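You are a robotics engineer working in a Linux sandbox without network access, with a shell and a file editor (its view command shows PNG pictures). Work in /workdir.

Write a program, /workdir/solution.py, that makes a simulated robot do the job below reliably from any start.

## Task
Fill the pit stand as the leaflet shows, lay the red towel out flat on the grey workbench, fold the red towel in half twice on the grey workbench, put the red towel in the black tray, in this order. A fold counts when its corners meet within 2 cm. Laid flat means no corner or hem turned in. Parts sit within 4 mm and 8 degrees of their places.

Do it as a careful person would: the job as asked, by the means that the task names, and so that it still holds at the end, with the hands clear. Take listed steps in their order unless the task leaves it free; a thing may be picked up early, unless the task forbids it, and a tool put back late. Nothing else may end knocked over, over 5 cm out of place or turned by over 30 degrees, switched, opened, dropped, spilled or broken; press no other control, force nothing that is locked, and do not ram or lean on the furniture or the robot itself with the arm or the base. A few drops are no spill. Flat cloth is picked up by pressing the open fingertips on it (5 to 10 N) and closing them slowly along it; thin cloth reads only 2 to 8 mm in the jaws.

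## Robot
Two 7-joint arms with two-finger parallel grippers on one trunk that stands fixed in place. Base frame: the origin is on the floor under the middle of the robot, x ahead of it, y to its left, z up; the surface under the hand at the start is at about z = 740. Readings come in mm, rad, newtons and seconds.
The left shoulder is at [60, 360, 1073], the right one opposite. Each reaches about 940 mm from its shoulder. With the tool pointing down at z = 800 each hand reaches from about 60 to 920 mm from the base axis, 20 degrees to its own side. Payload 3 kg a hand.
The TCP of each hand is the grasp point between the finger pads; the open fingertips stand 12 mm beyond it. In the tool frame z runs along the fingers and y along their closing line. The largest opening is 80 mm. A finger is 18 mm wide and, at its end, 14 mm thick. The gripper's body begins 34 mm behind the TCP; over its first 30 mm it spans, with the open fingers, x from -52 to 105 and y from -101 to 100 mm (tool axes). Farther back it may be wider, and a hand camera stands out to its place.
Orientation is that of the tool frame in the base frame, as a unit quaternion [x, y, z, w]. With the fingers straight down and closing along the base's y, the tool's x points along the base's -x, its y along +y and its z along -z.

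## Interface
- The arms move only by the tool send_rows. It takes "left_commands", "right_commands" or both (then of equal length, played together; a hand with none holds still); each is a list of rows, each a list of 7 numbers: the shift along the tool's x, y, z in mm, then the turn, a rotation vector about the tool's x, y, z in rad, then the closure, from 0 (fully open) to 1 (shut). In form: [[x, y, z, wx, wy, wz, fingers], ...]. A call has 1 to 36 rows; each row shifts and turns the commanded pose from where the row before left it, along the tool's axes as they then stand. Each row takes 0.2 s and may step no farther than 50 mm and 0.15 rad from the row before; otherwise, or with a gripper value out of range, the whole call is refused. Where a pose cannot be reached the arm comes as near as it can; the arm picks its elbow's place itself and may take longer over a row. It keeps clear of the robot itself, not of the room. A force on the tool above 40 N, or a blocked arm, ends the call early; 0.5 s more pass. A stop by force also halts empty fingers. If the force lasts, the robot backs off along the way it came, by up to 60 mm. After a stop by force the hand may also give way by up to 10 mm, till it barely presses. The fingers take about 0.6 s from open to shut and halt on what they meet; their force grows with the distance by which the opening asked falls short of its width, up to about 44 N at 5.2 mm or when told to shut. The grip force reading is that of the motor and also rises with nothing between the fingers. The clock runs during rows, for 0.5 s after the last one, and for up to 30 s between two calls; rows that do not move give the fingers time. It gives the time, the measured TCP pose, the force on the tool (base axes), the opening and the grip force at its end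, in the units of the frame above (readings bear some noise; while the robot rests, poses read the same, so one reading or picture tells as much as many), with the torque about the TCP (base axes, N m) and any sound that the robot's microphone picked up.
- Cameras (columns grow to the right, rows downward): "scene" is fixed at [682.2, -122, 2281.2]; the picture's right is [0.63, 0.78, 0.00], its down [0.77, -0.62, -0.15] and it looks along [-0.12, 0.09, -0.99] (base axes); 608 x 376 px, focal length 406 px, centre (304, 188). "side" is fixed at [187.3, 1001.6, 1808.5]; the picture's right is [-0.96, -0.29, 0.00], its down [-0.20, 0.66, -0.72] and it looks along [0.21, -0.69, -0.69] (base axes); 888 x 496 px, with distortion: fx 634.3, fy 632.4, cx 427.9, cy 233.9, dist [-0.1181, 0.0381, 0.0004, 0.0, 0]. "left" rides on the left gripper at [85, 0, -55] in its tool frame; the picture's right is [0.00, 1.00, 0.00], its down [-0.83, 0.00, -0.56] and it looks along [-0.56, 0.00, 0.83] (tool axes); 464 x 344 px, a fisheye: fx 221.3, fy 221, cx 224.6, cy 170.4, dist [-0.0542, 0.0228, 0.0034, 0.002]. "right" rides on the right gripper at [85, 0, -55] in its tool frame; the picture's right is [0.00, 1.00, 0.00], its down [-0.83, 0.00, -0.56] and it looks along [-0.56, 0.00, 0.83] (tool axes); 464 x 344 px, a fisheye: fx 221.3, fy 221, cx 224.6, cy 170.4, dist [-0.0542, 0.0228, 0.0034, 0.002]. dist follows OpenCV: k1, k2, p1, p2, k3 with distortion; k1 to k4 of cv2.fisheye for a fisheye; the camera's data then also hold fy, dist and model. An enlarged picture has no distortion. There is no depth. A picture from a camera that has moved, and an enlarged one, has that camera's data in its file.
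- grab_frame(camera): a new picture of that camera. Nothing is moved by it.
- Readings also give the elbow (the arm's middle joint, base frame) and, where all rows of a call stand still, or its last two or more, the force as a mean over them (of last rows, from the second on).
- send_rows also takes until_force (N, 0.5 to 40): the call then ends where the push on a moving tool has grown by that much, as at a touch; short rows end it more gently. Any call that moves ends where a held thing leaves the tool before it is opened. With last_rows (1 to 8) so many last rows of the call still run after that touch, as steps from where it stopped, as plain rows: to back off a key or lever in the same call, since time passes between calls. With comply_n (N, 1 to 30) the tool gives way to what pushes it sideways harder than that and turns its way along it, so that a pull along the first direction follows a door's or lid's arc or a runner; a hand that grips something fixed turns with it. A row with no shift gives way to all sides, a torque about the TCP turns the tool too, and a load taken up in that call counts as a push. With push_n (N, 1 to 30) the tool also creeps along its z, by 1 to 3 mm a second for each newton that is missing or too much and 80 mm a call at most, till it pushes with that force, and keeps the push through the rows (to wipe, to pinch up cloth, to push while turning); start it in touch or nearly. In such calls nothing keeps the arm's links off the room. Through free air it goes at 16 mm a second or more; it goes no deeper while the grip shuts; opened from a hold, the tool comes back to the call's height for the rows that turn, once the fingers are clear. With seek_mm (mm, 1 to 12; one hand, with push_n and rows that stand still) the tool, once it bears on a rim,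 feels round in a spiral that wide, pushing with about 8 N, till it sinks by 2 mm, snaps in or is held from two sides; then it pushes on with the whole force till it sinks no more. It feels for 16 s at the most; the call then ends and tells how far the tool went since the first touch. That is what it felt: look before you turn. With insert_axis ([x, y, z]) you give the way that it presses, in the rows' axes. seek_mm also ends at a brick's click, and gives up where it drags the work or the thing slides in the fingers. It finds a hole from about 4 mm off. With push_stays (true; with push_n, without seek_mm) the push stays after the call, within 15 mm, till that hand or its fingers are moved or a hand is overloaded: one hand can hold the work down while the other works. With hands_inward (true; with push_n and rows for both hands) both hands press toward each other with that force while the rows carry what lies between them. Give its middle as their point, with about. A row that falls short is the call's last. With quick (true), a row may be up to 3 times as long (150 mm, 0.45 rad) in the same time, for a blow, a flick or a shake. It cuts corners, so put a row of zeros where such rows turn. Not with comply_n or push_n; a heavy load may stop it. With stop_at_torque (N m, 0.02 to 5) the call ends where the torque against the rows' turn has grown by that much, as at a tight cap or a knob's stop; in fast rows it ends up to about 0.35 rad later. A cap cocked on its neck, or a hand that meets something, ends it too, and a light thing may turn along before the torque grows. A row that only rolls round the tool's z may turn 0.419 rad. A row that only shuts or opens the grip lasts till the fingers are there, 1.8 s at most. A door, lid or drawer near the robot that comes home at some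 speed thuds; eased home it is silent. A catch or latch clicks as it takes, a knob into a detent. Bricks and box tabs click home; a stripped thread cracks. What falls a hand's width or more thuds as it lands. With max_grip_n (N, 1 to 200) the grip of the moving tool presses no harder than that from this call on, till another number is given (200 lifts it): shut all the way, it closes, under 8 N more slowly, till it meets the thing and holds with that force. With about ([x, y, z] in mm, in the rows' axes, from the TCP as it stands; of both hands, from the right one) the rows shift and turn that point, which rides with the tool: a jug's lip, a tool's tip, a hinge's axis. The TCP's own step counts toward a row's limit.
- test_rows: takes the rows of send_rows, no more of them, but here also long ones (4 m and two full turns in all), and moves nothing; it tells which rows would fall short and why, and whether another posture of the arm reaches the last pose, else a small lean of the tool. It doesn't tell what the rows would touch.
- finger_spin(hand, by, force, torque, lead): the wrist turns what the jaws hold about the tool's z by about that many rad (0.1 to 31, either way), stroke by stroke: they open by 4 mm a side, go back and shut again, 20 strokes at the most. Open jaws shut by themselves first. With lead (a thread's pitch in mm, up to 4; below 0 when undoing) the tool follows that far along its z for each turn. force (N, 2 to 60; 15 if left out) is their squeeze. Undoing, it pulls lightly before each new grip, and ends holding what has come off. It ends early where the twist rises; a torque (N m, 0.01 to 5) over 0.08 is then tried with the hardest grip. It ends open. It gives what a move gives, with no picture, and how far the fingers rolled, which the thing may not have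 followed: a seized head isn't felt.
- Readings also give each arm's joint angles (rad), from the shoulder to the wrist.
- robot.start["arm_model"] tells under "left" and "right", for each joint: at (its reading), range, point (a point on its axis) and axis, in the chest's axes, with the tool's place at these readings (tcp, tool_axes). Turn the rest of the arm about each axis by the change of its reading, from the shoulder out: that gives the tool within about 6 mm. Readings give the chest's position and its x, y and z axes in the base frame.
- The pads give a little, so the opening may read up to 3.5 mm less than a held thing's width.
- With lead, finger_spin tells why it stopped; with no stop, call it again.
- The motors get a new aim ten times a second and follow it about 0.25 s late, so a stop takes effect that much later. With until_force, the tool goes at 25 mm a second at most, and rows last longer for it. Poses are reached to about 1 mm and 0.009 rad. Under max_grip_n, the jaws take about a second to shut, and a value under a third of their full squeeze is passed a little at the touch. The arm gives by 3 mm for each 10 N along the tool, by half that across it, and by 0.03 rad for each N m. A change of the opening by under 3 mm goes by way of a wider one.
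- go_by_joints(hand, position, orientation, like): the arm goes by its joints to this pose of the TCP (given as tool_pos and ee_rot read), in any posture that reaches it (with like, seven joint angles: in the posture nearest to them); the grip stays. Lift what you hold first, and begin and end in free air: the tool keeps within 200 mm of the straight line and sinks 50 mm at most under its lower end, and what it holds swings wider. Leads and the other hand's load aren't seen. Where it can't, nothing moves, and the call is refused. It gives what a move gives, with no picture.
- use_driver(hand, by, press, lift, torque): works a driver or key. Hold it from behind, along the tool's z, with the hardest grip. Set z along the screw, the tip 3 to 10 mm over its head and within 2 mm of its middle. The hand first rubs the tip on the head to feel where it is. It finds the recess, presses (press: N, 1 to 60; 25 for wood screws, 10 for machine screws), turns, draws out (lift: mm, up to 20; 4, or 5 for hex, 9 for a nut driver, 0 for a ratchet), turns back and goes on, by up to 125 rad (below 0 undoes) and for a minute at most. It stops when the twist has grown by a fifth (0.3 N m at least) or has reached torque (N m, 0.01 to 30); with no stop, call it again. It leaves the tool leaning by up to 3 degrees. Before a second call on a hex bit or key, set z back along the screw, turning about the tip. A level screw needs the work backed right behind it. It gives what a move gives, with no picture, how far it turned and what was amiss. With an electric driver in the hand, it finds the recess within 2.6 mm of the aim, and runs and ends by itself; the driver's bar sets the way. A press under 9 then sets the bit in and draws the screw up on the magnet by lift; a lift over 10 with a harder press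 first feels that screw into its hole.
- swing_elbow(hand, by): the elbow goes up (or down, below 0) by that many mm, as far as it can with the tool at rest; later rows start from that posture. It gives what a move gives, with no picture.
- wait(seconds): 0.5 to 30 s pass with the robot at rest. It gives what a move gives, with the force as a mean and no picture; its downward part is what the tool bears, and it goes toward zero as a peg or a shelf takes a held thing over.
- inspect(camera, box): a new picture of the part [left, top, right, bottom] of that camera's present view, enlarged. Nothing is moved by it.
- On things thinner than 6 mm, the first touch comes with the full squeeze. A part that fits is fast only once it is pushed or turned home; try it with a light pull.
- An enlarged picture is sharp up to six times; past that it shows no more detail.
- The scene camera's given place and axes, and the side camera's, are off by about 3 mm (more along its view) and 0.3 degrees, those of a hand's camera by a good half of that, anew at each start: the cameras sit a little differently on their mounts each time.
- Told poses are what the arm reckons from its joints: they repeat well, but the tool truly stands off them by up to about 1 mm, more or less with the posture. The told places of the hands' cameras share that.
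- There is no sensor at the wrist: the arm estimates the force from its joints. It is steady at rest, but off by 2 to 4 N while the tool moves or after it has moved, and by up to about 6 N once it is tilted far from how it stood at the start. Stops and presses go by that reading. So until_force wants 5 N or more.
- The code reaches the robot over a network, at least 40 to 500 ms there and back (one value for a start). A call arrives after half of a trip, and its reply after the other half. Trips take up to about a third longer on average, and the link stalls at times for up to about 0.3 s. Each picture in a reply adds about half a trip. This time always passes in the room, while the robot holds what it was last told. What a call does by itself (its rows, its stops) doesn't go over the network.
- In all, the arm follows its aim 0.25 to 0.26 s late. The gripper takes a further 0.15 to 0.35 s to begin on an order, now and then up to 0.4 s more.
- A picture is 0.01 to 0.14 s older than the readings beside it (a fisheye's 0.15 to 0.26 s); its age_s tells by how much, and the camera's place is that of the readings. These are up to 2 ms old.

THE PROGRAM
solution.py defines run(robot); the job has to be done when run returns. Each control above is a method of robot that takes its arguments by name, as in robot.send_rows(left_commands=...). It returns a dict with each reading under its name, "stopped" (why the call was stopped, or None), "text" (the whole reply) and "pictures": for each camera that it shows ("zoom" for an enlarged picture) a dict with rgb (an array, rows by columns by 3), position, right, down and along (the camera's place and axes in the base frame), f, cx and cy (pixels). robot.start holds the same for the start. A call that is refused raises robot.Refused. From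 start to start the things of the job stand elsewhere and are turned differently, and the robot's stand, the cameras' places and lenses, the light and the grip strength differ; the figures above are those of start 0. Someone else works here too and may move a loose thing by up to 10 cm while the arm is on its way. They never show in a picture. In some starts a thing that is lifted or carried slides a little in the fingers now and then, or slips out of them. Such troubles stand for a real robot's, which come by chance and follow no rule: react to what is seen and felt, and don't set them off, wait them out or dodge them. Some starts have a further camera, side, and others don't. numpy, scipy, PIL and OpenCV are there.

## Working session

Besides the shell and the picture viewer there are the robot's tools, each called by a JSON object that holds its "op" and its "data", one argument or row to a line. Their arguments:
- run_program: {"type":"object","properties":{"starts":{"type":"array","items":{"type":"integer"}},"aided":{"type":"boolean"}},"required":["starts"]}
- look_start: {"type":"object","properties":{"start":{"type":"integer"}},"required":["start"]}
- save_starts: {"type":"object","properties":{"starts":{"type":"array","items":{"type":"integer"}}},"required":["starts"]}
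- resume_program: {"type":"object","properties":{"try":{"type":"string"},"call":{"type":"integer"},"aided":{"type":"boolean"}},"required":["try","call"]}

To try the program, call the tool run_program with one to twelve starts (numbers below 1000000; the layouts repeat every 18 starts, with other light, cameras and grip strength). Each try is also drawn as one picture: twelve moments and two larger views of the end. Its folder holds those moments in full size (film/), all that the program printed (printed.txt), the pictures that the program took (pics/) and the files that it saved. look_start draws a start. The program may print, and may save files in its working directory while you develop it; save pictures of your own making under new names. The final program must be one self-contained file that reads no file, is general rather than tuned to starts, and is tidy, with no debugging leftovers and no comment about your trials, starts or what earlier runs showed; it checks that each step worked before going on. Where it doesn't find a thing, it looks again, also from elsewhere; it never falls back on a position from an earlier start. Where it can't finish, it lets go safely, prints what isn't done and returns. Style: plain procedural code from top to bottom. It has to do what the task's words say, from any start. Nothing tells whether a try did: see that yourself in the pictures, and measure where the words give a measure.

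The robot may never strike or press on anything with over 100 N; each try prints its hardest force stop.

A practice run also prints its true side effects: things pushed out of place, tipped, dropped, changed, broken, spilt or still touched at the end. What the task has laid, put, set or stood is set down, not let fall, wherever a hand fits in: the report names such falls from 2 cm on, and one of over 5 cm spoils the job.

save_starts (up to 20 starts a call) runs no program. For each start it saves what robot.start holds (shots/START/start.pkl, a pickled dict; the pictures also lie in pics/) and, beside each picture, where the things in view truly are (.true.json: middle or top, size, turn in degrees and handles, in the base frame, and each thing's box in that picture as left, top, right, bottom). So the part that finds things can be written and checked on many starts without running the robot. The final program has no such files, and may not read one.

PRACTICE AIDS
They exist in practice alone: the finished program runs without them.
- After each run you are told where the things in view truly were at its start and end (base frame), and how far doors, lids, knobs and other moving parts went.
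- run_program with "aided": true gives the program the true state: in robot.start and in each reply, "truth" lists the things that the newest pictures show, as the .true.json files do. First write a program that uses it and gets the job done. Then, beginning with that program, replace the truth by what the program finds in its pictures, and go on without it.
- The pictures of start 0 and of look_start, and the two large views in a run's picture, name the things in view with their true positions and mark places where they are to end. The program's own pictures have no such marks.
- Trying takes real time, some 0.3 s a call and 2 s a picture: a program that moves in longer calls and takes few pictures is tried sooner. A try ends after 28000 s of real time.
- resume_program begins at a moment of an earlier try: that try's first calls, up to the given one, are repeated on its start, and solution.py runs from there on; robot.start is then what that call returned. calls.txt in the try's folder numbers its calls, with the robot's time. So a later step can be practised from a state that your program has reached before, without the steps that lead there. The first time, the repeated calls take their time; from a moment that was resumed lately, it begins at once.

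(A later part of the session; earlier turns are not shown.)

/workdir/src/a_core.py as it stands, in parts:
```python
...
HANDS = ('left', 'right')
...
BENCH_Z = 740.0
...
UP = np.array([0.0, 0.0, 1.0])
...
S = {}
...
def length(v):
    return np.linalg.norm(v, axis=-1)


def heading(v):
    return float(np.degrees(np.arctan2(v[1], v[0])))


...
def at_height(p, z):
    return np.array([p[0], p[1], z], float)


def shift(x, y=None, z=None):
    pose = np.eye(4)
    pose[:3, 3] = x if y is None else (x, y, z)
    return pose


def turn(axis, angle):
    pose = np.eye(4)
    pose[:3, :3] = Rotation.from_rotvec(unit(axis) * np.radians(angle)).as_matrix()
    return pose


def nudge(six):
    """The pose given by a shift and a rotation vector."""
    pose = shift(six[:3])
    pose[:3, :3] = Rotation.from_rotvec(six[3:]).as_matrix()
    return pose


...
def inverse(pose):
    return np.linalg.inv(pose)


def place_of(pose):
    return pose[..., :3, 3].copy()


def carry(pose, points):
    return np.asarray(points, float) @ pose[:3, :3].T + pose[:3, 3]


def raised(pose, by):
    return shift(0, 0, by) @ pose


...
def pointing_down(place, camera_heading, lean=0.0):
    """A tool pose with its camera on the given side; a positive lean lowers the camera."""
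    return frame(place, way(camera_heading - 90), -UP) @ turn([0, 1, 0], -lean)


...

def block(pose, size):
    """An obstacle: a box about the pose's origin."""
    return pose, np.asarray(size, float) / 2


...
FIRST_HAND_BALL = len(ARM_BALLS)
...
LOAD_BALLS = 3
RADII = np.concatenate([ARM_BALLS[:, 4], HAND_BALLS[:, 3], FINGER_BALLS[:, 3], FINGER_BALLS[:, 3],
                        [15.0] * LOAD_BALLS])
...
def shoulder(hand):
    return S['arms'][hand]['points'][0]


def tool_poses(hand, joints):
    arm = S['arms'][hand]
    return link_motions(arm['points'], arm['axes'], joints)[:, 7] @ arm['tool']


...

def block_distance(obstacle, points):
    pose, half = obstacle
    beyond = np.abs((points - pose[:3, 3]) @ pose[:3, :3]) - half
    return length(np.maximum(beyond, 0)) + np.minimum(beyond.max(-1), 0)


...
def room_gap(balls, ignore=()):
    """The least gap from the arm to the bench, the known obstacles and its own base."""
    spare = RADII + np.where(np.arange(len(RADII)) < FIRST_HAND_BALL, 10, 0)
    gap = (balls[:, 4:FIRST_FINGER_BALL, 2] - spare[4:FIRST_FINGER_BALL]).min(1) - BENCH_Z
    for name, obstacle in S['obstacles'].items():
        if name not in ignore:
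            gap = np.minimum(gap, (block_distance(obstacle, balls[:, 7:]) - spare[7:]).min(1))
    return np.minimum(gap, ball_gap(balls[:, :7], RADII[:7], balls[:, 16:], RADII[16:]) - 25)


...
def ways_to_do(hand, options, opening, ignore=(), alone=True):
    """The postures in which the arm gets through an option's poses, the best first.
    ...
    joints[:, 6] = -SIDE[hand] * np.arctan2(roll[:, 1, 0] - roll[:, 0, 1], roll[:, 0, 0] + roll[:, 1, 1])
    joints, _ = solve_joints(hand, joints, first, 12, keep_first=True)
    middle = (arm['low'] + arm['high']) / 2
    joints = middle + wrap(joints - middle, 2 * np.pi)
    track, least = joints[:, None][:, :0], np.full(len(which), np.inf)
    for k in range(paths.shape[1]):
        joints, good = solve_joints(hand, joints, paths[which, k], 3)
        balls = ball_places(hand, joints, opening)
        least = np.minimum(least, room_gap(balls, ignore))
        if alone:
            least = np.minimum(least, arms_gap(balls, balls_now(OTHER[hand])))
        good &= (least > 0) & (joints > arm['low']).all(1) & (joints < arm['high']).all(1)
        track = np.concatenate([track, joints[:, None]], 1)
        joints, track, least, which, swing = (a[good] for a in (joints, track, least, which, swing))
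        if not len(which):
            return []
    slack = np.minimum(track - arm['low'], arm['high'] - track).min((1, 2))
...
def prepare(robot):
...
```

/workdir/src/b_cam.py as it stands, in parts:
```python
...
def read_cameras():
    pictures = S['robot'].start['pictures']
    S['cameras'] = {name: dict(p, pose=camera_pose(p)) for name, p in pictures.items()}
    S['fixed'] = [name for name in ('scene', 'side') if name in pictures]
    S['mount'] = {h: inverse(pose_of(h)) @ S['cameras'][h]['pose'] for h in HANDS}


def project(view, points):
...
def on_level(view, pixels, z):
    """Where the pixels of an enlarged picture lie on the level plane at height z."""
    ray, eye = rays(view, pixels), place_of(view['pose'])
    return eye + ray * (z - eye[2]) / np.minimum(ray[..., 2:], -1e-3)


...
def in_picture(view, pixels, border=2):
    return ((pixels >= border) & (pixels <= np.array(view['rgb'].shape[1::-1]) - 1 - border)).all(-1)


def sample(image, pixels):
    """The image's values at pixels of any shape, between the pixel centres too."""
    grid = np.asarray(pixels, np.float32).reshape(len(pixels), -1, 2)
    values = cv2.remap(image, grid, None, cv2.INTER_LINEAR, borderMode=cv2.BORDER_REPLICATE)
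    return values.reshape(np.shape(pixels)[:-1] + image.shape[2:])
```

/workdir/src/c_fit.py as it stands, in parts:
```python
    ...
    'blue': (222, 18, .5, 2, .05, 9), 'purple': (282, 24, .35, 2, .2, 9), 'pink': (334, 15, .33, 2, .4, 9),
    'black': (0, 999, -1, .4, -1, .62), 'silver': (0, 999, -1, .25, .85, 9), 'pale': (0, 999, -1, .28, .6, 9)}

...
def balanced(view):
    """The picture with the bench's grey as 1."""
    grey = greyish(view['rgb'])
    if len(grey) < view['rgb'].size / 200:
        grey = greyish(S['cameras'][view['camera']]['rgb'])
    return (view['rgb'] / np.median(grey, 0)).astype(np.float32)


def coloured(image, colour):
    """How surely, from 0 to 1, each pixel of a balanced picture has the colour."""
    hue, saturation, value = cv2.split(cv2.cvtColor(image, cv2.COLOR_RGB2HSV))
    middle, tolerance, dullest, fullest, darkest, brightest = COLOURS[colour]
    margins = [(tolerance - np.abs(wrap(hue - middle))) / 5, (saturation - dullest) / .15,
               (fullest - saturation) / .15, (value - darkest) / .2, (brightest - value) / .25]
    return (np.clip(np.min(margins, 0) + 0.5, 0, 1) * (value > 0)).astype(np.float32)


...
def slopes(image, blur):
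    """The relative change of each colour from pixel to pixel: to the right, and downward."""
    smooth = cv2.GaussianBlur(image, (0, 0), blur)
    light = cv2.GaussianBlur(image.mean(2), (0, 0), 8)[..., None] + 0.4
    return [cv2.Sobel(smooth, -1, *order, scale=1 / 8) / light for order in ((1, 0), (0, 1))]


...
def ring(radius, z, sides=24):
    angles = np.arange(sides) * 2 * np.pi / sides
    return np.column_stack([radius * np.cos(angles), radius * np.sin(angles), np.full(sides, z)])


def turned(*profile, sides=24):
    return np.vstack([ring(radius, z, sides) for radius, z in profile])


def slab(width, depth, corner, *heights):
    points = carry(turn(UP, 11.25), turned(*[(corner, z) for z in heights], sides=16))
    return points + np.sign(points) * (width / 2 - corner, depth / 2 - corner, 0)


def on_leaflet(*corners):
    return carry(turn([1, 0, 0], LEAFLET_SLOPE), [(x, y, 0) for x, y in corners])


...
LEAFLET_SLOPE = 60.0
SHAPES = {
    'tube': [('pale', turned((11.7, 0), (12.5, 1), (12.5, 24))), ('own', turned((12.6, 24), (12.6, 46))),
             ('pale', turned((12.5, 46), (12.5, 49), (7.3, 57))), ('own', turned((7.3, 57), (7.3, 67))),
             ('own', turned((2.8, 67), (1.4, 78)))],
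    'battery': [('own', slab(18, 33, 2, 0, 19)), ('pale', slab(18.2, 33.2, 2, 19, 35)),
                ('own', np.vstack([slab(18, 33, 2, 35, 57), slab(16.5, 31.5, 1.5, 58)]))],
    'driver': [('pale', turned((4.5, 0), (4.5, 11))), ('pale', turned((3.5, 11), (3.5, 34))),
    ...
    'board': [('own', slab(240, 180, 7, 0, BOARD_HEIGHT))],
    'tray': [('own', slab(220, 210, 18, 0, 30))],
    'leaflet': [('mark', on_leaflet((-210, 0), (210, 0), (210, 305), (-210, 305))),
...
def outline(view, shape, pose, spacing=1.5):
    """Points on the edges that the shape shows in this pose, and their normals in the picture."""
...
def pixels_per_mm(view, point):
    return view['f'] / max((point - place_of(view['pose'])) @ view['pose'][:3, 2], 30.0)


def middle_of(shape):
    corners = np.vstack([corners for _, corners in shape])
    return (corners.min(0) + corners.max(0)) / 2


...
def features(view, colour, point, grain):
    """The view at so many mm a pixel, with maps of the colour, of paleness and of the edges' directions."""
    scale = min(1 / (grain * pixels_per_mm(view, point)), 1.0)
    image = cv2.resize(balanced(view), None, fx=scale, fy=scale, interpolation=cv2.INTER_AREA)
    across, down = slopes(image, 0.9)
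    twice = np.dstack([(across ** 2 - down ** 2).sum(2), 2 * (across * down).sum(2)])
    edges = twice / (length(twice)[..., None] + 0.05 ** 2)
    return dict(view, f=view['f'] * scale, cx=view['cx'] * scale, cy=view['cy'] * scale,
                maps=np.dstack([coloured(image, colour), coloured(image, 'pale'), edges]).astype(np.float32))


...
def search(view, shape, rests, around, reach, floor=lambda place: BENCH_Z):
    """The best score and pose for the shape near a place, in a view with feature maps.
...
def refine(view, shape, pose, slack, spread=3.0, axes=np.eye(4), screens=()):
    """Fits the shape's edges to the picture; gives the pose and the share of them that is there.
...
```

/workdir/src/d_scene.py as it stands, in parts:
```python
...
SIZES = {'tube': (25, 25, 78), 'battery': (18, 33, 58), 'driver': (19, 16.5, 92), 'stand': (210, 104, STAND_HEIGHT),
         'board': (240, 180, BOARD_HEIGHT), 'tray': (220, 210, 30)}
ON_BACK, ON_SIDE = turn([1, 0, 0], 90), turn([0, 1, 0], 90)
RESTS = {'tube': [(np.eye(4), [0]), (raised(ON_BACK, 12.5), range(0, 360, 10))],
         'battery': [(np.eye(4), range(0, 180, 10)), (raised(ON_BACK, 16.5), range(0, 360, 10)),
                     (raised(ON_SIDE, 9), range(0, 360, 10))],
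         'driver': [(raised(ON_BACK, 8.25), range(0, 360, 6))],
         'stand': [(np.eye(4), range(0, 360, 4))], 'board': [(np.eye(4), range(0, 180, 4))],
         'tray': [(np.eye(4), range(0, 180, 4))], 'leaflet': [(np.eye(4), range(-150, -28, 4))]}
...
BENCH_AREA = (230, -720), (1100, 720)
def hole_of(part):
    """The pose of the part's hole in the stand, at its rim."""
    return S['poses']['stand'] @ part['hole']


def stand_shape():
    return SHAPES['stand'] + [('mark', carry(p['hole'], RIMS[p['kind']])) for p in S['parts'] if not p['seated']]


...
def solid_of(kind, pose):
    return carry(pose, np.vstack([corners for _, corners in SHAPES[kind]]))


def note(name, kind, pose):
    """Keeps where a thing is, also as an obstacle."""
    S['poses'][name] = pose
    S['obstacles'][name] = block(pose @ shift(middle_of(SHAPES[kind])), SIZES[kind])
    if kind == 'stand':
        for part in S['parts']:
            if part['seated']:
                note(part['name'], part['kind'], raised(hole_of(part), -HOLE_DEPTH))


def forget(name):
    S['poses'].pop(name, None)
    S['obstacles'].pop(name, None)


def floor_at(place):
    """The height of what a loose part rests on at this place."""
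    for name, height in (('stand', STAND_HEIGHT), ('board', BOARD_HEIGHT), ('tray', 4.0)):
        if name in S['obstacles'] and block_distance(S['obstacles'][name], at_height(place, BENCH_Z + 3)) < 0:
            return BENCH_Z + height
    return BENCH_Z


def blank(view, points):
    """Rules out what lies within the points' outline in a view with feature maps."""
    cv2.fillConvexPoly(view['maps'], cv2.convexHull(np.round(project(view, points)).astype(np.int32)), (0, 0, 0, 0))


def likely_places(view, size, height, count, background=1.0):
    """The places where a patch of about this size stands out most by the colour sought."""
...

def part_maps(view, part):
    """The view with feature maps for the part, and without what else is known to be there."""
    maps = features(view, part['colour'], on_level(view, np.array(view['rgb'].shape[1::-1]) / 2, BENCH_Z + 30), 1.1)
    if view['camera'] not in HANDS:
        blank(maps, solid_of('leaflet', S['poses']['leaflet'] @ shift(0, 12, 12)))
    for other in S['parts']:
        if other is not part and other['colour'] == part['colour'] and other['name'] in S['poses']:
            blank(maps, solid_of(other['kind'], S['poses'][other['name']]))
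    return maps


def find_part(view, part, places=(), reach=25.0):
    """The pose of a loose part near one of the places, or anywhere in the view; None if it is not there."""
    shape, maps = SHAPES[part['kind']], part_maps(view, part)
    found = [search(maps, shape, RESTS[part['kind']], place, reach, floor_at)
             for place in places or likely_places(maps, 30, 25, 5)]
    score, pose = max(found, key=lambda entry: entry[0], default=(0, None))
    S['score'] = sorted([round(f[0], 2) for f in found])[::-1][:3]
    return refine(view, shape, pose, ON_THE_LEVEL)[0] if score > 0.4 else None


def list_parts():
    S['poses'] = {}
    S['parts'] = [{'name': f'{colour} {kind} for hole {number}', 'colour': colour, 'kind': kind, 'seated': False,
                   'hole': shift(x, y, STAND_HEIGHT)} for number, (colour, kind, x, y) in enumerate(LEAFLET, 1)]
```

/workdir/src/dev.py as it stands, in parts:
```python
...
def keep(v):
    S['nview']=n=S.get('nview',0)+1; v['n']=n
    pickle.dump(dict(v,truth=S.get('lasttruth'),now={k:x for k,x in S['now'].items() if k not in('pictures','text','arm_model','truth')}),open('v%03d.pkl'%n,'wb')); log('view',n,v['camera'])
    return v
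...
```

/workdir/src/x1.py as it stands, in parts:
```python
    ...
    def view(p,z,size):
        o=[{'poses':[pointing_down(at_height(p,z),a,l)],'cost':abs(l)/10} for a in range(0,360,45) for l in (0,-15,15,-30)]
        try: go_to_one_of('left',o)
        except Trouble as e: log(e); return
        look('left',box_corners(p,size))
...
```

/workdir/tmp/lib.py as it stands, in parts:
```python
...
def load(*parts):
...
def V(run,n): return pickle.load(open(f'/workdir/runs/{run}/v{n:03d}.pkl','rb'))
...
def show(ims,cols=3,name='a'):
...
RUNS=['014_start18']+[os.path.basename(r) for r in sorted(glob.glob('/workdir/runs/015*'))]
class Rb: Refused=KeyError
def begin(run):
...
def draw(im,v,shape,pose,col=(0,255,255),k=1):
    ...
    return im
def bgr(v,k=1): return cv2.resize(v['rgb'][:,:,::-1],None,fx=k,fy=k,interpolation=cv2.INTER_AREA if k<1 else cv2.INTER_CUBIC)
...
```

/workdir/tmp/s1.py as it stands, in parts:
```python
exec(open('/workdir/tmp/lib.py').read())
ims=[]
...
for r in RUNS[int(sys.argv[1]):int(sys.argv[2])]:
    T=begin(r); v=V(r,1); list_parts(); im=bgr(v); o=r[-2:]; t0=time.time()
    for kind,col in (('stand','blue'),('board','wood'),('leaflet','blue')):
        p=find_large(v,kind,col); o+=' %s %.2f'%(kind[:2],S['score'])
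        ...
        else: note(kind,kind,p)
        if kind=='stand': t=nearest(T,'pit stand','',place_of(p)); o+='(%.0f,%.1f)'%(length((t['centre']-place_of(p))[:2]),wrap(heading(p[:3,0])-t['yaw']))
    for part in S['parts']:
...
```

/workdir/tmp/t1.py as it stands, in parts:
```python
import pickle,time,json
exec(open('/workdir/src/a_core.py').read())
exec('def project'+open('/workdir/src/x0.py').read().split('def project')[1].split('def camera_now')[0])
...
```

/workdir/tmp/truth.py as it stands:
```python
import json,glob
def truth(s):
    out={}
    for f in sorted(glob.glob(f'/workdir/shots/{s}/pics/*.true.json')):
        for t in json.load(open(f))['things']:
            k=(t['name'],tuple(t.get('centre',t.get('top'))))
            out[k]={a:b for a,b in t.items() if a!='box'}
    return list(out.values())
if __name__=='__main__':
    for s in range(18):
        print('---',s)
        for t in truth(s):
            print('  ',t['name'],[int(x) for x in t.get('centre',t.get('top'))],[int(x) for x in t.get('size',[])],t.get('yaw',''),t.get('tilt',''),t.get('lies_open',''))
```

View /workdir/tmp/a.png

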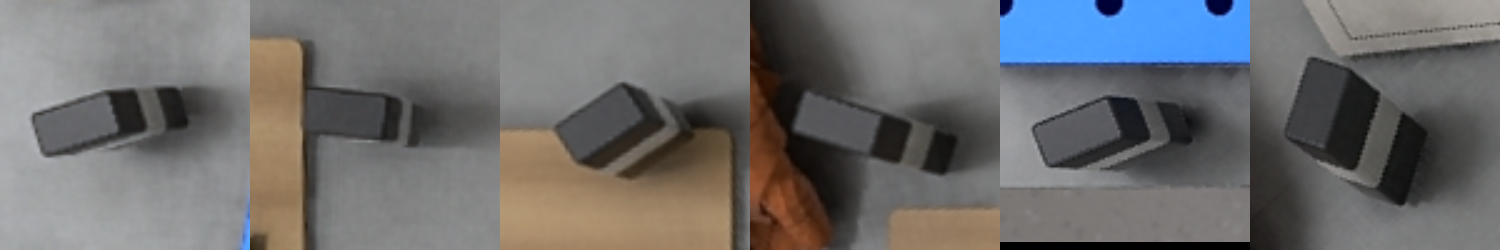

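```bash
cd /workdir && python3 - <<'E'
s=open('src/c_fit.py').read()
s=s.replace("'black': (0, 999, -1, .4, -1, .62)","'black': (0, 999, -1, .4, -1, .7)").replace("(brightest - value) / .25]","(brightest - value) / .45]")
s=s.replace("""slab(16.5, 31.5, 1.5, 58)]))],""","""slab(16.5, 31.5, 1.5, 58)]))],""")
s=s.replace("""    'tray': [""","""    'bench': [('mark', slab(820, 1230, 1, 0))],
    'tray': [""")
open('src/c_fit.py','w').write(s)
s=open('src/d_scene.py').read()
s=s.replace("""'tray': (220, 210, 30)}""","""'tray': (220, 210, 30), 'bench': (820, 1230, 0)}""")
s=s.replace("""        blank(maps, solid_of('leaflet', S['poses']['leaflet'] @ shift(0, 12, 12)))
""","""        blank(maps, solid_of('leaflet', S['poses']['leaflet'] @ shift(0, 12, 12)))
        maps['maps'] *= over_bench(maps, 30)[..., None]
""")
s=s.replace("""def part_maps(""","""def find_bench(view):
    middle = at_height(np.mean(BENCH_AREA, 0), BENCH_Z)
    score, pose = search(features(view, 'pale', middle, 3.0), SHAPES['bench'], [(np.eye(4), np.arange(-6, 6, 0.25))],
                         middle, 160)
    S['score'] = score
    return pose


def bench_margin(places):
    \"\"\"How far inside the bench's edge the places are.\"\"\"
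    return (np.array(SIZES['bench'][:2]) / 2 - np.abs(carry(inverse(S['poses']['bench']), places)[..., :2])).min(-1)


def over_bench(view, height):
    rows, columns = view['maps'].shape[:2]
    return bench_margin(on_level(view, np.dstack(np.meshgrid(range(columns), range(rows))), BENCH_Z + height)) > -25


def part_maps(""")
s=s.replace("""    found = [search(maps, shape, RESTS[part['kind']], place, reach, floor_at)
""","""    if not places and part['colour'] == 'silver':
        places, reach = [place_of(S['poses']['board'])], 400
    found = [search(maps, shape, RESTS[part['kind']], place, reach, floor_at)
""").replace("likely_places(maps, 30, 25, 5)","likely_places(maps, 30, 25, 7)")
open('src/d_scene.py','w').write(s)
s=open('tmp/s1.py').read()
s=s.replace("T=begin(r); v=V(r,1);","T=begin(r); v=whole(r);").replace("    for kind,col in (","    S['poses']['bench']=p=find_bench(v); o+=' be %.2f %s'%(S['score'],(place_of(p)-[t for t in T if 'workb' in t['name']][0]['top'])[:2].round())\n    for kind,col in (('tray','black'),")
s=s.replace("        if kind=='stand':","        if kind=='tray': o+='(%.0f)'%length((place_of(p)-[t for t in T if 'towel tray' in t['name']][0]['top'])[:2])\n        if kind=='stand':")
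s=s.replace("    for part in S['parts']:","    for part in [p for p in S['parts'] if p['colour'] in('black','silver','red')]:")
open('tmp/s1.py','w').write(s)
open('tmp/lib.py','a').write('''
def whole(r):
    a,b=V(r,1),V(r,9); v=dict(a); v['rgb']=np.hstack([a['rgb'][:,:720],b['rgb'][50:,250:]]); return v
''')
E
export OMP_NUM_THREADS=1 && (python3 tmp/s1.py 0 7 > tmp/o1 & python3 tmp/s1.py 7 13 > tmp/o2; wait; cat tmp/o1 tmp/o2); python3 - <<'E'
exec(open('/workdir/tmp/lib.py').read())
show([cv2.resize(bgr(V(r,9)),(330,306),interpolation=cv2.INTER_AREA) for r in RUNS[1:10]]+[cv2.resize(bgr(V('015_start33',5)),(306,306))],5)
E
```

```text
18 be 0.26 [-4.  1.] tr 0.85(5) st 0.93(2,0.8) bo 0.73 le 0.80 |red 84 47 e1 |bla 86 81 e1 |bla 81 49 e3 |sil 80 e2 18s
19 be 0.29 [-15.   3.] tr 0.85(8) st 0.95(10,0.3) bo 0.74 le 0.66 |red 73 49 e9 |bla 92 87 e9 |bla 87 46 e10 |sil 87 e10 18s
20 be 0.28 [-120.  -16.] tr 0.84(8) st 0.93(6,0.3) bo 0.71 le 0.78 |red 77 48 e7 |bla 78 72 e8 |bla 72 53 e8 |sil 79 e6 17s
21 be 0.27 [-8.  6.] tr 0.84(5) st 0.92(2,0.4) bo 0.66 le 0.81 |red 84 46 e4 |bla 82 77 e3 |bla 77 47 e3 |sil 82 e3 18s
22 be 0.26 [-7. -2.] tr 0.70(4) st 0.92(3,0.3) bo 0.75 le 0.71 |red 89 47 e4 |bla 82 46 e3 |bla 46 46 e371 |sil 80 e3 19s
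23 be 0.34 [-8.  8.] tr 0.85(6) st 0.91(5,0.6) bo 0.67 le 0.70 |red 86 85 e6 |bla 92 92 e7 |bla 81 55 e7 |sil 82 e5 18s
24 be 0.28 [-11.  11.] tr 0.87(10) st 0.93(11,-0.1) bo 0.75 le 0.67 |red 90 47 e8 |bla 87 84 e8 |bla 84 45 e9 |sil 78 e8 18s
27 be 0.24 [-8.  8.] tr 0.72(4) st 0.91(6,0.2) bo 0.74 le 0.63 |red 87 47 e5 |bla 89 74 e8 |bla 74 50 e7 |sil 82 e6 18s
28 be 0.29 [-8. -3.] tr 0.85(4) st 0.92(5,0.1) bo 0.77 le 0.71 |red 91 89 e5 |bla 94 90 e3 |bla 90 47 e2 |sil 80 e4 19s
30 be 0.30 [-12.   8.] tr 0.81(9) st 0.91(8,-0.2) bo 0.75 le 0.67 |red 81 46 e9 |bla 89 89 e10 |bla 82 47 e10 |sil 83 e9 18s
32 be 0.33 [-5.  3.] tr 0.85(2) st 0.92(3,0.6) bo 0.65 le 0.77 |red 76 46 e2 |bla 70 59 e3 |bla 50 47 e103 |sil 78 e3 18s
33 be 0.24 [ 7. 12.] tr 0.80(13) st 0.89(13,-0.3) bo 0.76 le 0.72 |red 79 46 e12 |bla 95 94 e17 |bla 93 46 e15 |sil 79 e14 19s
34 be 0.28 [-4. -2.] tr 0.85(3) st 0.94(4,0.5) bo 0.71 le 0.66 |red 84 83 e6 |bla 89 77 e3 |bla 77 66 e5 |sil 79 e4 17s
```

View /workdir/tmp/a.png

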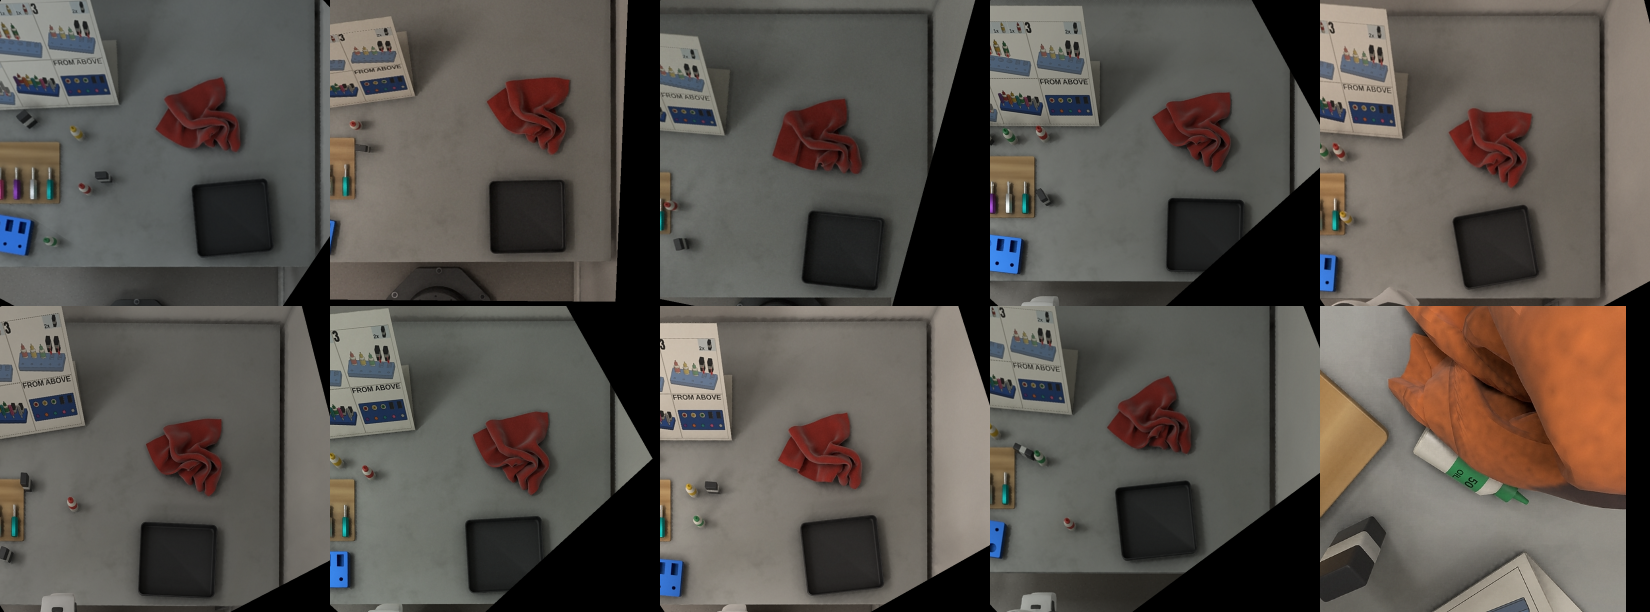

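```bash
cd /workdir
python3 - <<'E'
s=open('src/a_core.py').read()
s=s.replace('''def block(pose, size):
    """An obstacle: a box about the pose's origin."""
    return pose, np.asarray(size, float) / 2
''','''def block(pose, size, corner=0.0):
    """A piece of an obstacle: a box that stands on the pose's origin, with rounded upright edges."""
    return pose @ shift(0, 0, size[2] / 2), np.asarray(size, float) / 2, corner
''')
s=s.replace('''def block_distance(obstacle, points):
    pose, half = obstacle
    beyond = np.abs((points - pose[:3, 3]) @ pose[:3, :3]) - half
    return length(np.maximum(beyond, 0)) + np.minimum(beyond.max(-1), 0)
''','''def distance_to(obstacle, points):
    """How far the points are from the named obstacle; below 0 inside it."""
    distances = []
    for pose, half, corner in S['obstacles'][obstacle]:
        beyond = np.abs((points - pose[:3, 3]) @ pose[:3, :3]) - half + (corner, corner, 0)
        aside = length(np.maximum(beyond[..., :2], 0)) + np.minimum(beyond[..., :2].max(-1), 0) - corner
        beyond = np.stack([aside, beyond[..., 2]], -1)
        distances.append(length(np.maximum(beyond, 0)) + np.minimum(beyond.max(-1), 0))
    return np.min(distances, 0)
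''')
s=s.replace('''    spare = RADII + np.where(np.arange(len(RADII)) < FIRST_HAND_BALL, 10, 0)
''','''    spare = (RADII + np.where(np.arange(len(RADII)) < FIRST_HAND_BALL, 10, 0))[:balls.shape[1]]
''').replace('''    for name, obstacle in S['obstacles'].items():
        if name not in ignore:
            gap = np.minimum(gap, (block_distance(obstacle, balls[:, 7:]) - spare[7:]).min(1))''','''    for name in S['obstacles']:
        if name not in ignore:
            gap = np.minimum(gap, (distance_to(name, balls[:, 7:]) - spare[7:]).min(1))''')
s=s.replace("least = np.minimum(least, room_gap(balls, ignore))","least = np.minimum(least, room_gap(balls[:, :-LOAD_BALLS], ignore))")
open('src/a_core.py','w').write(s)
s=open('src/d_scene.py').read()
s=s.replace("""    S['obstacles'][name] = block(pose @ shift(middle_of(SHAPES[kind])), SIZES[kind])
""","""    S['obstacles'][name] = [block(pose @ foot, *form) for foot, *form in BULK.get(kind) or [(np.eye(4), SIZES[kind])]]
""").replace("block_distance(S['obstacles'][name], at_height(place, BENCH_Z + 3)) < 0","distance_to(name, at_height(place, BENCH_Z)) < 6")
s=s.replace("ON_BACK, ON_SIDE =","""BULK = {'tube': [(np.eye(4), (25, 25, 53), 12.5), (np.eye(4), (15, 15, 67), 7.5), (np.eye(4), (5, 5, 78), 2.5)],
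        'driver': [(np.eye(4), (19, 19, 92), 9.5)], 'board': [(shift(0, 0, -1), (240, 180, 1))],
        'leaflet': [(turn([1, 0, 0], LEAFLET_SLOPE - 90) @ shift(0, 45, 0), (445, 110, 320)),
                    (shift(0, 110, 0), (440, 200, 20))],
        'bench': [(shift(0, -720, -700), (3000, 220, 3000)), (shift(515, 0, -700), (220, 3000, 3000))]}
ON_BACK, ON_SIDE =""")
s=s.replace("S['poses']['leaflet'] @ shift(0, 12, 12)","S['poses']['leaflet'] @ shift(on_leaflet((0, 45))[0])")
open('src/d_scene.py','w').write(s)
s=open('src/c_fit.py').read()
s=s.replace("""    edges = twice / (length(twice)[..., None] + 0.05 ** 2)
""","""    seen = ndimage.minimum_filter(image.max(2), 9) > 0
    edges = twice * (seen / (length(twice) + 0.05 ** 2))[..., None]
""")
open('src/c_fit.py','w').write(s)
open('tmp/lib.py','a').write('''
def true_scene(s):
    r=Rb(); r.start=pickle.load(open(f'/workdir/shots/{s}/start.pkl','rb')); prepare(r); read_cameras(); T=truth(s); list_parts()
    b=np.array([t for t in T if t['name']=='grey workbench'][0]['top'])
    note('bench','bench',shift(b)); note('board','board',shift(b+[-140,250,0])@turn(UP,90))
    lf=[t for t in T if 'leaflet' in t['name']] or [{'centre':b+[160,160,0],'yaw':-90}]
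    note('leaflet','leaflet',shift(at_height(lf[0]['centre'],740))@turn(UP,lf[0]['yaw'])@shift(0,-96.5,0))
    t=[t for t in T if t['name']=='pit stand'][0]; note('stand','stand',shift(at_height(t['centre'],740))@turn(UP,t['yaw']))
    t=[t for t in T if t['name']=='towel tray'][0]; note('tray','tray',shift(at_height(t['top'],740))@turn(UP,t['yaw']))
    left=list(T)
    for p in S['parts']:
        t=[t for t in left if p['kind'] in t['name'] and (p['colour'] in t['name'] or p['kind']=='battery')][0]; left.remove(t)
        R=turn(UP,t['yaw'])
        if t['tilt']>45: R=R@(turn([1,0,0],-90) if t['centre'][2]>750 else turn([0,1,0],90))
        note(p['name'],p['kind'],shift(t['centre'])@R@shift(-middle_of(SHAPES[p['kind']])))
    return T
def put_arm(hand,q):
    P=tool_poses(hand,np.array([q]))[0]; S['now'].update({hand+'_joint angles':list(q),hand+'_tool_pos':P[:3,3],hand+'_ee_rot':Rotation.from_matrix(P[:3,:3]).as_quat()})
def fake_park(hand):
    place = shoulder(hand) + {'left': (130, 330, -60), 'right': (330, 20, -40)}[hand]
    put_arm(hand,ways_to_do(hand,[{'poses':[pointing_down(place,heading(place-shoulder(hand))+180)],'cost':0}],80)[0]['joints'][0])
''')
E
cat > tmp/f1.py <<'E'
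exec(open('/workdir/tmp/lib.py').read())
H={'tube':47,'battery':47,'driver':74}
for s in map(int,sys.argv[1:]):
    true_scene(s); fake_park('right'); fake_park('left'); o='%2d %s'%(s,place_of(S['poses']['stand'])[:2].astype(int))
    for p in S['parts']:
        k=p['kind']; forget(p['name']); seat=raised(hole_of(p),-18)
        leans=(45,) if k=='driver' else (0,-15,15)
        opts=[{'poses':[raised(g,120),g],'cost':0,'a':(a,l)} for a in range(0,360,90 if k=='battery' else 30) for l in leans for g in [seat@pointing_down([0,0,H[k]],a,l)] if k!='battery' or a%180==0]
        o+=' |'
        for h in HANDS if k!='tube' else ['left']:
            w={x['a'] for x in ways_to_do(h,opts,{'tube':31,'battery':39,'driver':25}[k])}
            o+=' '+h[0]+(str(len(w)) if k!='driver' else ''.join('%x'%(a//30) for a,l in sorted(w)))
        p['seated']=True; note(p['name'],k,seat)
    print(o,flush=True)
E
export OMP_NUM_THREADS=1; time (python3 tmp/f1.py 0 1 2 3 4 5 6 7 8 > tmp/o1 & python3 tmp/f1.py 9 10 11 12 13 14 15 16 17 > tmp/o2; wait; cat tmp/o1 tmp/o2)
```

```text
Traceback (most recent call last):
  File "/workdir/tmp/f1.py", line 4, in <module>
    true_scene(s); fake_park('right'); fake_park('left'); o='%2d %s'%(s,place_of(S['poses']['stand'])[:2].astype(int))
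                   ~~~~~~~~~^^^^^^^^^
  File "<string>", line 60, in fake_park
  File "a_core", line 298, in ways_to_do
  File "a_core", line 255, in room_gap
  File "a_core", line 245, in ball_gap
ValueError: operands could not be broadcast together with shapes (9,7,30) (33,) 
Traceback (most recent call last):
  File "/workdir/tmp/f1.py", line 4, in <module>
    true_scene(s); fake_park('right'); fake_park('left'); o='%2d %s'%(s,place_of(S['poses']['stand'])[:2].astype(int))
                   ~~~~~~~~~^^^^^^^^^
  File "<string>", line 60, in fake_park
  File "a_core", line 298, in ways_to_do
  File "a_core", line 255, in room_gap
  File "a_core", line 245, in ball_gap
ValueError: operands could not be broadcast together with shapes (9,7,30) (33,) 

real	0m0.477s
user	0m0.800s
sys	0m0.111s
```

```bash
cd /workdir && sed -i 's/balls\[:, 16:\], RADII\[16:\]) - 25)/balls[:, 16:], spare[16:]) - 20)/' src/a_core.py; export OMP_NUM_THREADS=1; time (python3 tmp/f1.py 0 1 2 3 4 5 6 7 8 > tmp/o1 & python3 tmp/f1.py 9 10 11 12 13 14 15 16 17 > tmp/o2; wait; cat tmp/o1 tmp/o2)
```

```text
 0 [379 261] | l34 | l25 | l24 | l4 r4 | l4 r5 | l03456 r0b | l03 r03ab | l03b r03ab | l013b r013ab | l0123b r01239ab
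 1 [455 257] | l35 | l24 | l24 | l3 r4 | l4 r5 | l3456789a r09ab | l03 r09ab | l03 r039ab | l013 r0139ab | l01239b r01239ab
 2 [446 336] | l35 | l24 | l24 | l4 r4 | l4 r5 | l3456789a r0ab | l39 r0ab | l3 r0ab | l13a r01ab | l0123 r0123ab
 3 [326 386] | l14 | l7 | l6 | l1 r4 | l3 r5 | l34567 r | l3 r0 | l3 r0b | l013 r01b | l0123 r0123ab
 4 [387 262] | l36 | l25 | l24 | l4 r4 | l4 r5 | l034567 r0b | l03 r03b | l03b r03ab | l013b r013ab | l0123b r01239ab
 5 [332 299] | l17 | l10 | l10 | l4 r4 | l5 r5 | l3456 r0 | l3 r0b | l03 r03b | l013 r013ab | l0123 r0123ab
 6 [347 393] | l34 | l23 | l21 | l4 r4 | l5 r5 | l34567 r | l3 r0 | l3 r0b | l13 r01b | l0123 r0123b
 7 [394 264] | l34 | l25 | l24 | l3 r4 | l5 r5 | l03456 r0b | l03b r0ab | l03 r03ab | l013b r0139ab | l0123b r01239ab
 8 [436 435] | l34 | l25 | l24 | l3 r0 | l5 r1 | l3456789 r | l3 rb | l3a r0ab | l013a r01ab | l0123 r01ab
 9 [355 290] | l30 | l24 | l24 | l4 r4 | l5 r5 | l03456 r0b | l03 r0b | l03 r03ab | l013b r013ab | l0123 r01239ab
10 [338 290] | l28 | l23 | l23 | l4 r4 | l5 r5 | l3456 r0b | l03 r03b | l03 r03b | l013 r013ab | l0123b r0123ab
11 [407 298] | l34 | l25 | l24 | l4 r4 | l4 r5 | l34567 r0b | l03 r0b | l03 r0ab | l013b r013ab | l0123 r01239ab
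12 [458 304] | l36 | l25 | l24 | l4 r0 | l5 r1 | l035789ab r3456789 | l09ab r3 | l039ab r3 | l0139ab r3 | l01239ab r
13 [368 272] | l34 | l24 | l24 | l4 r4 | l5 r5 | l03456 r0b | l03 r0ab | l03b r03ab | l013b r013ab | l01239b r01239ab
14 [364 344] | l31 | l22 | l21 | l4 r4 | l5 r5 | l34567 r0b | l3 r0b | l03 r0b | l013 r013b | l0123 r0123ab
15 [351 114] | l36 | l24 | l23 | l4 r4 | l5 r5 | l03456b r03456ab | l03b r039ab | l039 r039a | l013b r013 | l01239 r0123
16 [383 282] | l34 | l25 | l24 | l4 r4 | l4 r5 | l03456 r0b | l03 r0b | l03 r03ab | l013b r013ab | l0123b r01239ab
17 [342 185] | l32 | l21 | l9 | l0 r4 | l0 r5 | l056789ab r03456789ab | l039ab r039ab | l09ab r039ab | l09ab r9a | l09ab r9
real	0m13.192s
user	0m25.492s
sys	0m0.421s
```

```bash
cd /workdir
cat > tmp/m5.py <<'E'
exec(open('/workdir/tmp/lib.py').read())
# bundle: geometry from edges
def meas(v,shape,pose,r=.8):
    a,d=slopes(balanced(v),1.0); pts,n=outline(v,shape,pose,1.0); u=project(v,pts); k=in_picture(v,u,6); pts,n,u=pts[k],n[k],u[k]
    s=pixels_per_mm(v,pts.mean(0)); off=np.linspace(-1,1,41)*max(r*s,2.5)
    L=u[:,None]+off[:,None]*n[:,None]; e=length(sample(a,L)*n[:,:1,None]+sample(d,L)*n[:,1:,None]); i=e.argmax(1); ok=(i>0)&(i<40)&(e.max(1)>.025)
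    return (u+off[i][:,None]*n)[ok],n[ok],carry(inverse(pose),pts[ok])
if __name__=='__main__':
  F=pickle.load(open('tmp/fits0.pkl','rb'))+pickle.load(open('tmp/fits7.pkl','rb'))
  R=[]
  for r,n,k,p in F:
    if k!='stand': continue
    begin(r); list_parts(); v=V(r,n); p,sh=refine(v,stand_shape(),p,np.array([10,10,10,.02,.02,.2]),1.5)
    row=[]
    for part in S['parts']:
        u,nn,_=meas(v,[('mark',carry(part['hole'],RIMS[part['kind']]))],p); w=dict(v,pose=inverse(p@part['hole'])@v['pose']); q=on_level(w,u,0)[:,:2]
        if part['kind']=='battery': f=lambda x:(np.abs(q-x[:2])-[x[2],x[2]+7.5]).max(1)
        else: f=lambda x:length(q-x[:2])-x[2]
        row.append(least_squares(f,[0,0,RIMS[part['kind']][:,0].max()],loss='cauchy',f_scale=.2).x+[*part['hole'][:2,3],0])
    R.append(row); print(r[-2:],'%.2f z%.1f'%(sh,p[2,3]),np.degrees(p[2,:2]),end='; ')
  print(); print(np.hstack([np.median(R,0),np.std(R,0)]))
E
python3 tmp/m5.py
```

```text
18 0.97 z741.9 [-0.29  0.52]; 19 0.97 z737.9 [-0.36  0.35]; 20 0.97 z737.7 [-0.29  0.55]; 21 0.94 z736.2 [0.37 2.23]; 22 0.97 z737.2 [-0.5  0.9]; 23 0.95 z737.4 [0.48 2.24]; 24 0.95 z737.7 [0.44 2.15]; 27 0.96 z738.8 [0.3  2.49]; 28 0.95 z736.9 [0.29 2.21]; 30 0.97 z737.9 [0.24 1.45]; 32 0.95 z738.0 [0.11 2.5 ]; 33 0.97 z733.6 [1.25 2.41]; 34 0.96 z736.4 [-0.07  0.6 ]; 
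[[-77.73  26.33  13.22   0.1    0.14   0.12]
 [-35.72  26.26  13.23   0.06   0.17   0.13]
 [  6.22  26.28  13.11   0.12   0.16   0.2 ]
 [ 46.19  26.35   9.49   0.15   0.2    0.21]
 [ 84.13  26.42   9.47   0.06   0.18   0.16]
 [-86.51 -27.42   5.22   0.3    0.16   0.14]
 [-43.31 -27.34   5.19   0.3    0.15   0.1 ]
 [  0.16 -27.4    5.12   0.41   0.13   0.1 ]
 [ 43.65 -27.41   5.     0.5    0.12   0.09]
 [ 86.93 -27.35   4.95   0.43   0.17   0.09]]
```

```bash
cd /workdir && cat > tmp/m6.py <<'E'
__name__='x'; exec(open('/workdir/tmp/m5.py').read())
F=pickle.load(open('tmp/fits0.pkl','rb'))+pickle.load(open('tmp/fits7.pkl','rb'))
def bundle(make,g,views,free,prior,rounds=4):
    """views: [view,pose]; per-view pose free with weak prior toward start z"""
    g=np.array(g,float); z0=[p[2,3] for v,p in views]
    for it in range(rounds):
        H=np.eye(len(g))*.5; b=np.zeros(len(g)); keep=[]; rs=[]
        for (v,p),z in zip(views,z0):
            u,n,loc=meas(v,make(g),p,1.0 if it<2 else .6); s=pixels_per_mm(v,place_of(p))
            def res(gg,pp):
                pts,nn=outline(v,make(gg),pp,.25); w=project(v,pts)
                from scipy.spatial import cKDTree
                i=cKDTree(np.hstack([w,nn*8])).query(np.hstack([project(v,carry(pp,loc)),n*8]))[1]
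                return ((w[i]-u)*nn[i]).sum(1)/s
            r=res(g,p); w=1/(1+(r/.15)**2); rs.append(np.median(np.abs(r)))
            Jg=np.column_stack([(res(g+d*.1,p)-r)/.1 for d in np.eye(len(g))]); w*=np.abs(Jg).max(1)<2.5
            mv=lambda d,p=p: shift(place_of(p))@nudge(d)@shift(-place_of(p))@p
            Jp=np.column_stack([((project(v,carry(mv(d*.01),loc))-project(v,carry(p,loc)))*n).sum(1)/s/.01 for d in np.diag(free)])
            A=Jp.T*w@Jp+np.diag([1e-3,1e-3,prior,1e-1,1e-1,1e-1]); bp=Jp.T*w@r; bp[2]+=prior*(p[2,3]-z); B=Jg.T*w@Jp; Ai=inverse(A)
            H+=Jg.T*w@Jg-B@Ai@B.T; b+=Jg.T*w@r-B@Ai@bp; keep.append((Ai,bp,B,mv))
        d=-np.linalg.solve(H,b); g+=d
        for e,(Ai,bp,B,mv) in zip(views,keep): e[1]=mv(-Ai@(bp+B.T@d)*free)
    print(g,'res %.3f'%np.mean(rs)); print(' dz',np.array([p[2,3]-z for (v,p),z in zip(views,z0)]).round(1)); return g
def views(kind): return [[V(r,n),p] for r,n,k,p in F if k==kind]
begin(RUNS[0])
def stand(g):
    return [('own',np.vstack([slab(g[11],g[12],4,0,22-g[13]),slab(g[11]-2*g[13],g[12]-2*g[13],3,22)]))]+[('mark',ring(g[8],22)+[x,g[5],0]) for x in g[:3]]+[('mark',slab(g[9],g[9]+15,.5,22)+[x,g[5],0]) for x in g[3:5]]+[('mark',ring(g[10],22)+[k*g[6],g[7],0]) for k in range(-2,3)]
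if len(sys.argv)>1:
  bundle(stand,[-77.5,-35.5,6.5,46.5,84.5,27,43,-27,13.2,19.4,5.15,210,104,1],views('stand'),np.array([1,1,1,0,0,.01]),.5,5)
  def tube(g): return [('pale',turned((11.7,0),(g[0],1),(g[0],g[1]))),('own',turned((g[9],g[1]),(g[9],g[2]))),('pale',turned((g[0],g[2]),(g[0],g[3]),(g[5],g[4]))),('own',turned((g[5],g[4]),(g[5],g[6]))),('own',turned((g[7],g[6]),(g[8],78)))]
  bundle(tube,[12.5,24,46,49,57,7.3,67,2.8,1.4,12.6],views('tube')[1:],np.array([1,1,1,0,0,.01]),.5)
  def bat(g): return [('own',slab(g[0],g[1],g[2],0,g[3])),('pale',slab(g[0]+g[6],g[1]+g[6],g[2],g[3],g[4])),('own',np.vstack([slab(g[0],g[1],g[2],g[4],58-g[5]),slab(g[0]-2*g[5],g[1]-2*g[5],g[2]*.6,58)]))]
  bundle(bat,[18,33,2,19,35,1,.2],views('battery'),np.array([1,1,1,0,0,.01]),.5)
  def drv(g): return [('pale',turned((g[0],0),(g[0],g[1]))),('pale',turned((g[2],g[1]),(g[2],g[3]))),('own',turned((g[4],g[3]),(g[5],g[6]),(g[5],g[7]),(g[8],g[9]),sides=6))]
  bundle(drv,[4.5,11,3.5,34,6.3,9.5,38,90,8,92],views('driver'),np.array([1,1,1,0,0,.01]),.5)
E
python3 tmp/m6.py 1
```

```text
[-77.51 -35.8    6.    45.67  83.5   25.6   42.82 -27.99  13.21  19.05   5.07 208.93 103.1    0.25] res 0.225
 dz [ 3.3 -0.1 -0.3 -1.2 -0.7 -0.2  0.1  1.2 -0.7 -0.4  0.4 -1.1 -1.8]
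[12.47 22.25 43.63 48.19 54.83  7.34 65.18  2.76  1.44 12.47] res 0.126
 dz [ 1.2  1.2 -0.6 -0.6  0.  -0.2 -0.2  0.1 -0.5 -0.5 -0.5 -0.3 -0.3 -0.4 -0.2  0.3 -0.  -0.1  0.1  0.2  0.7  0.7  0.5 -0.2  0.  -0.1 -0.1  0.3  0.2  0.2 -0.   0.2 -1.  -1.2 -0.3 -0.6 -0.3 -0.8]
[17.75 32.75  2.44 19.76 35.77  1.98  0.38] res 0.122
 dz [ 2.3  1.4 -0.5 -0.5  0.2  0.  -0.7 -0.7  0.1 -0.5  0.1  0.2  0.1  0.1  0.6  0.8 -0.2  0.1 -0.1  0.   0.3  0.2 -1.  -0.8 -0.5 -0.8]
[ 3.93 10.59  2.99 33.77  5.97  9.26 38.14 90.42  8.31 91.64] res 0.288
 dz [ 0.1 -0.1 -0.   0.  -0.2  0.2 -0.2 -0.  -0.1 -0.1  0.3  0.2 -0.1]
```

```bash
cd /workdir && cat > tmp/m7.py <<'E'
import sys; sys.argv=sys.argv[:1]; exec(open('/workdir/tmp/m6.py').read())
g=[-77.51,-35.8,6.,45.67,83.5,25.6,42.82,-27.99,13.21,19.05,5.07,208.93,103.1,0.25]
ims=[]
for v,p in [views('stand')[i] for i in (3,11)]:
    p,_=refine(v,stand(g),p,np.array([10,10,10,0,0,.2]),1.5); print(place_of(p),place_of(v['pose']),v['f'],v['cx'],v['cy'],v.get('model'),v['rgb'].shape,v['right'],v['down'],v['along']); ims.append(draw(bgr(v,1.75),v,stand(g),p,k=1.75))
show(ims,2)
E
python3 tmp/m7.py
```

```text
[327.24 384.86 738.12] [ 258.1  385.8 1004.3] 461.8 234.9 273.0 None (464, 464, 3) [-0.  1.  0.] [0.94 0.   0.33] [ 0.33  0.   -0.94]
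[351.62 114.35 736.03] [290.3 174.8 984. ] 322.3 219.8 383.7 None (464, 464, 3) [ 0.7   0.71 -0.01] [ 0.59 -0.58  0.56] [ 0.39 -0.4  -0.83]
```

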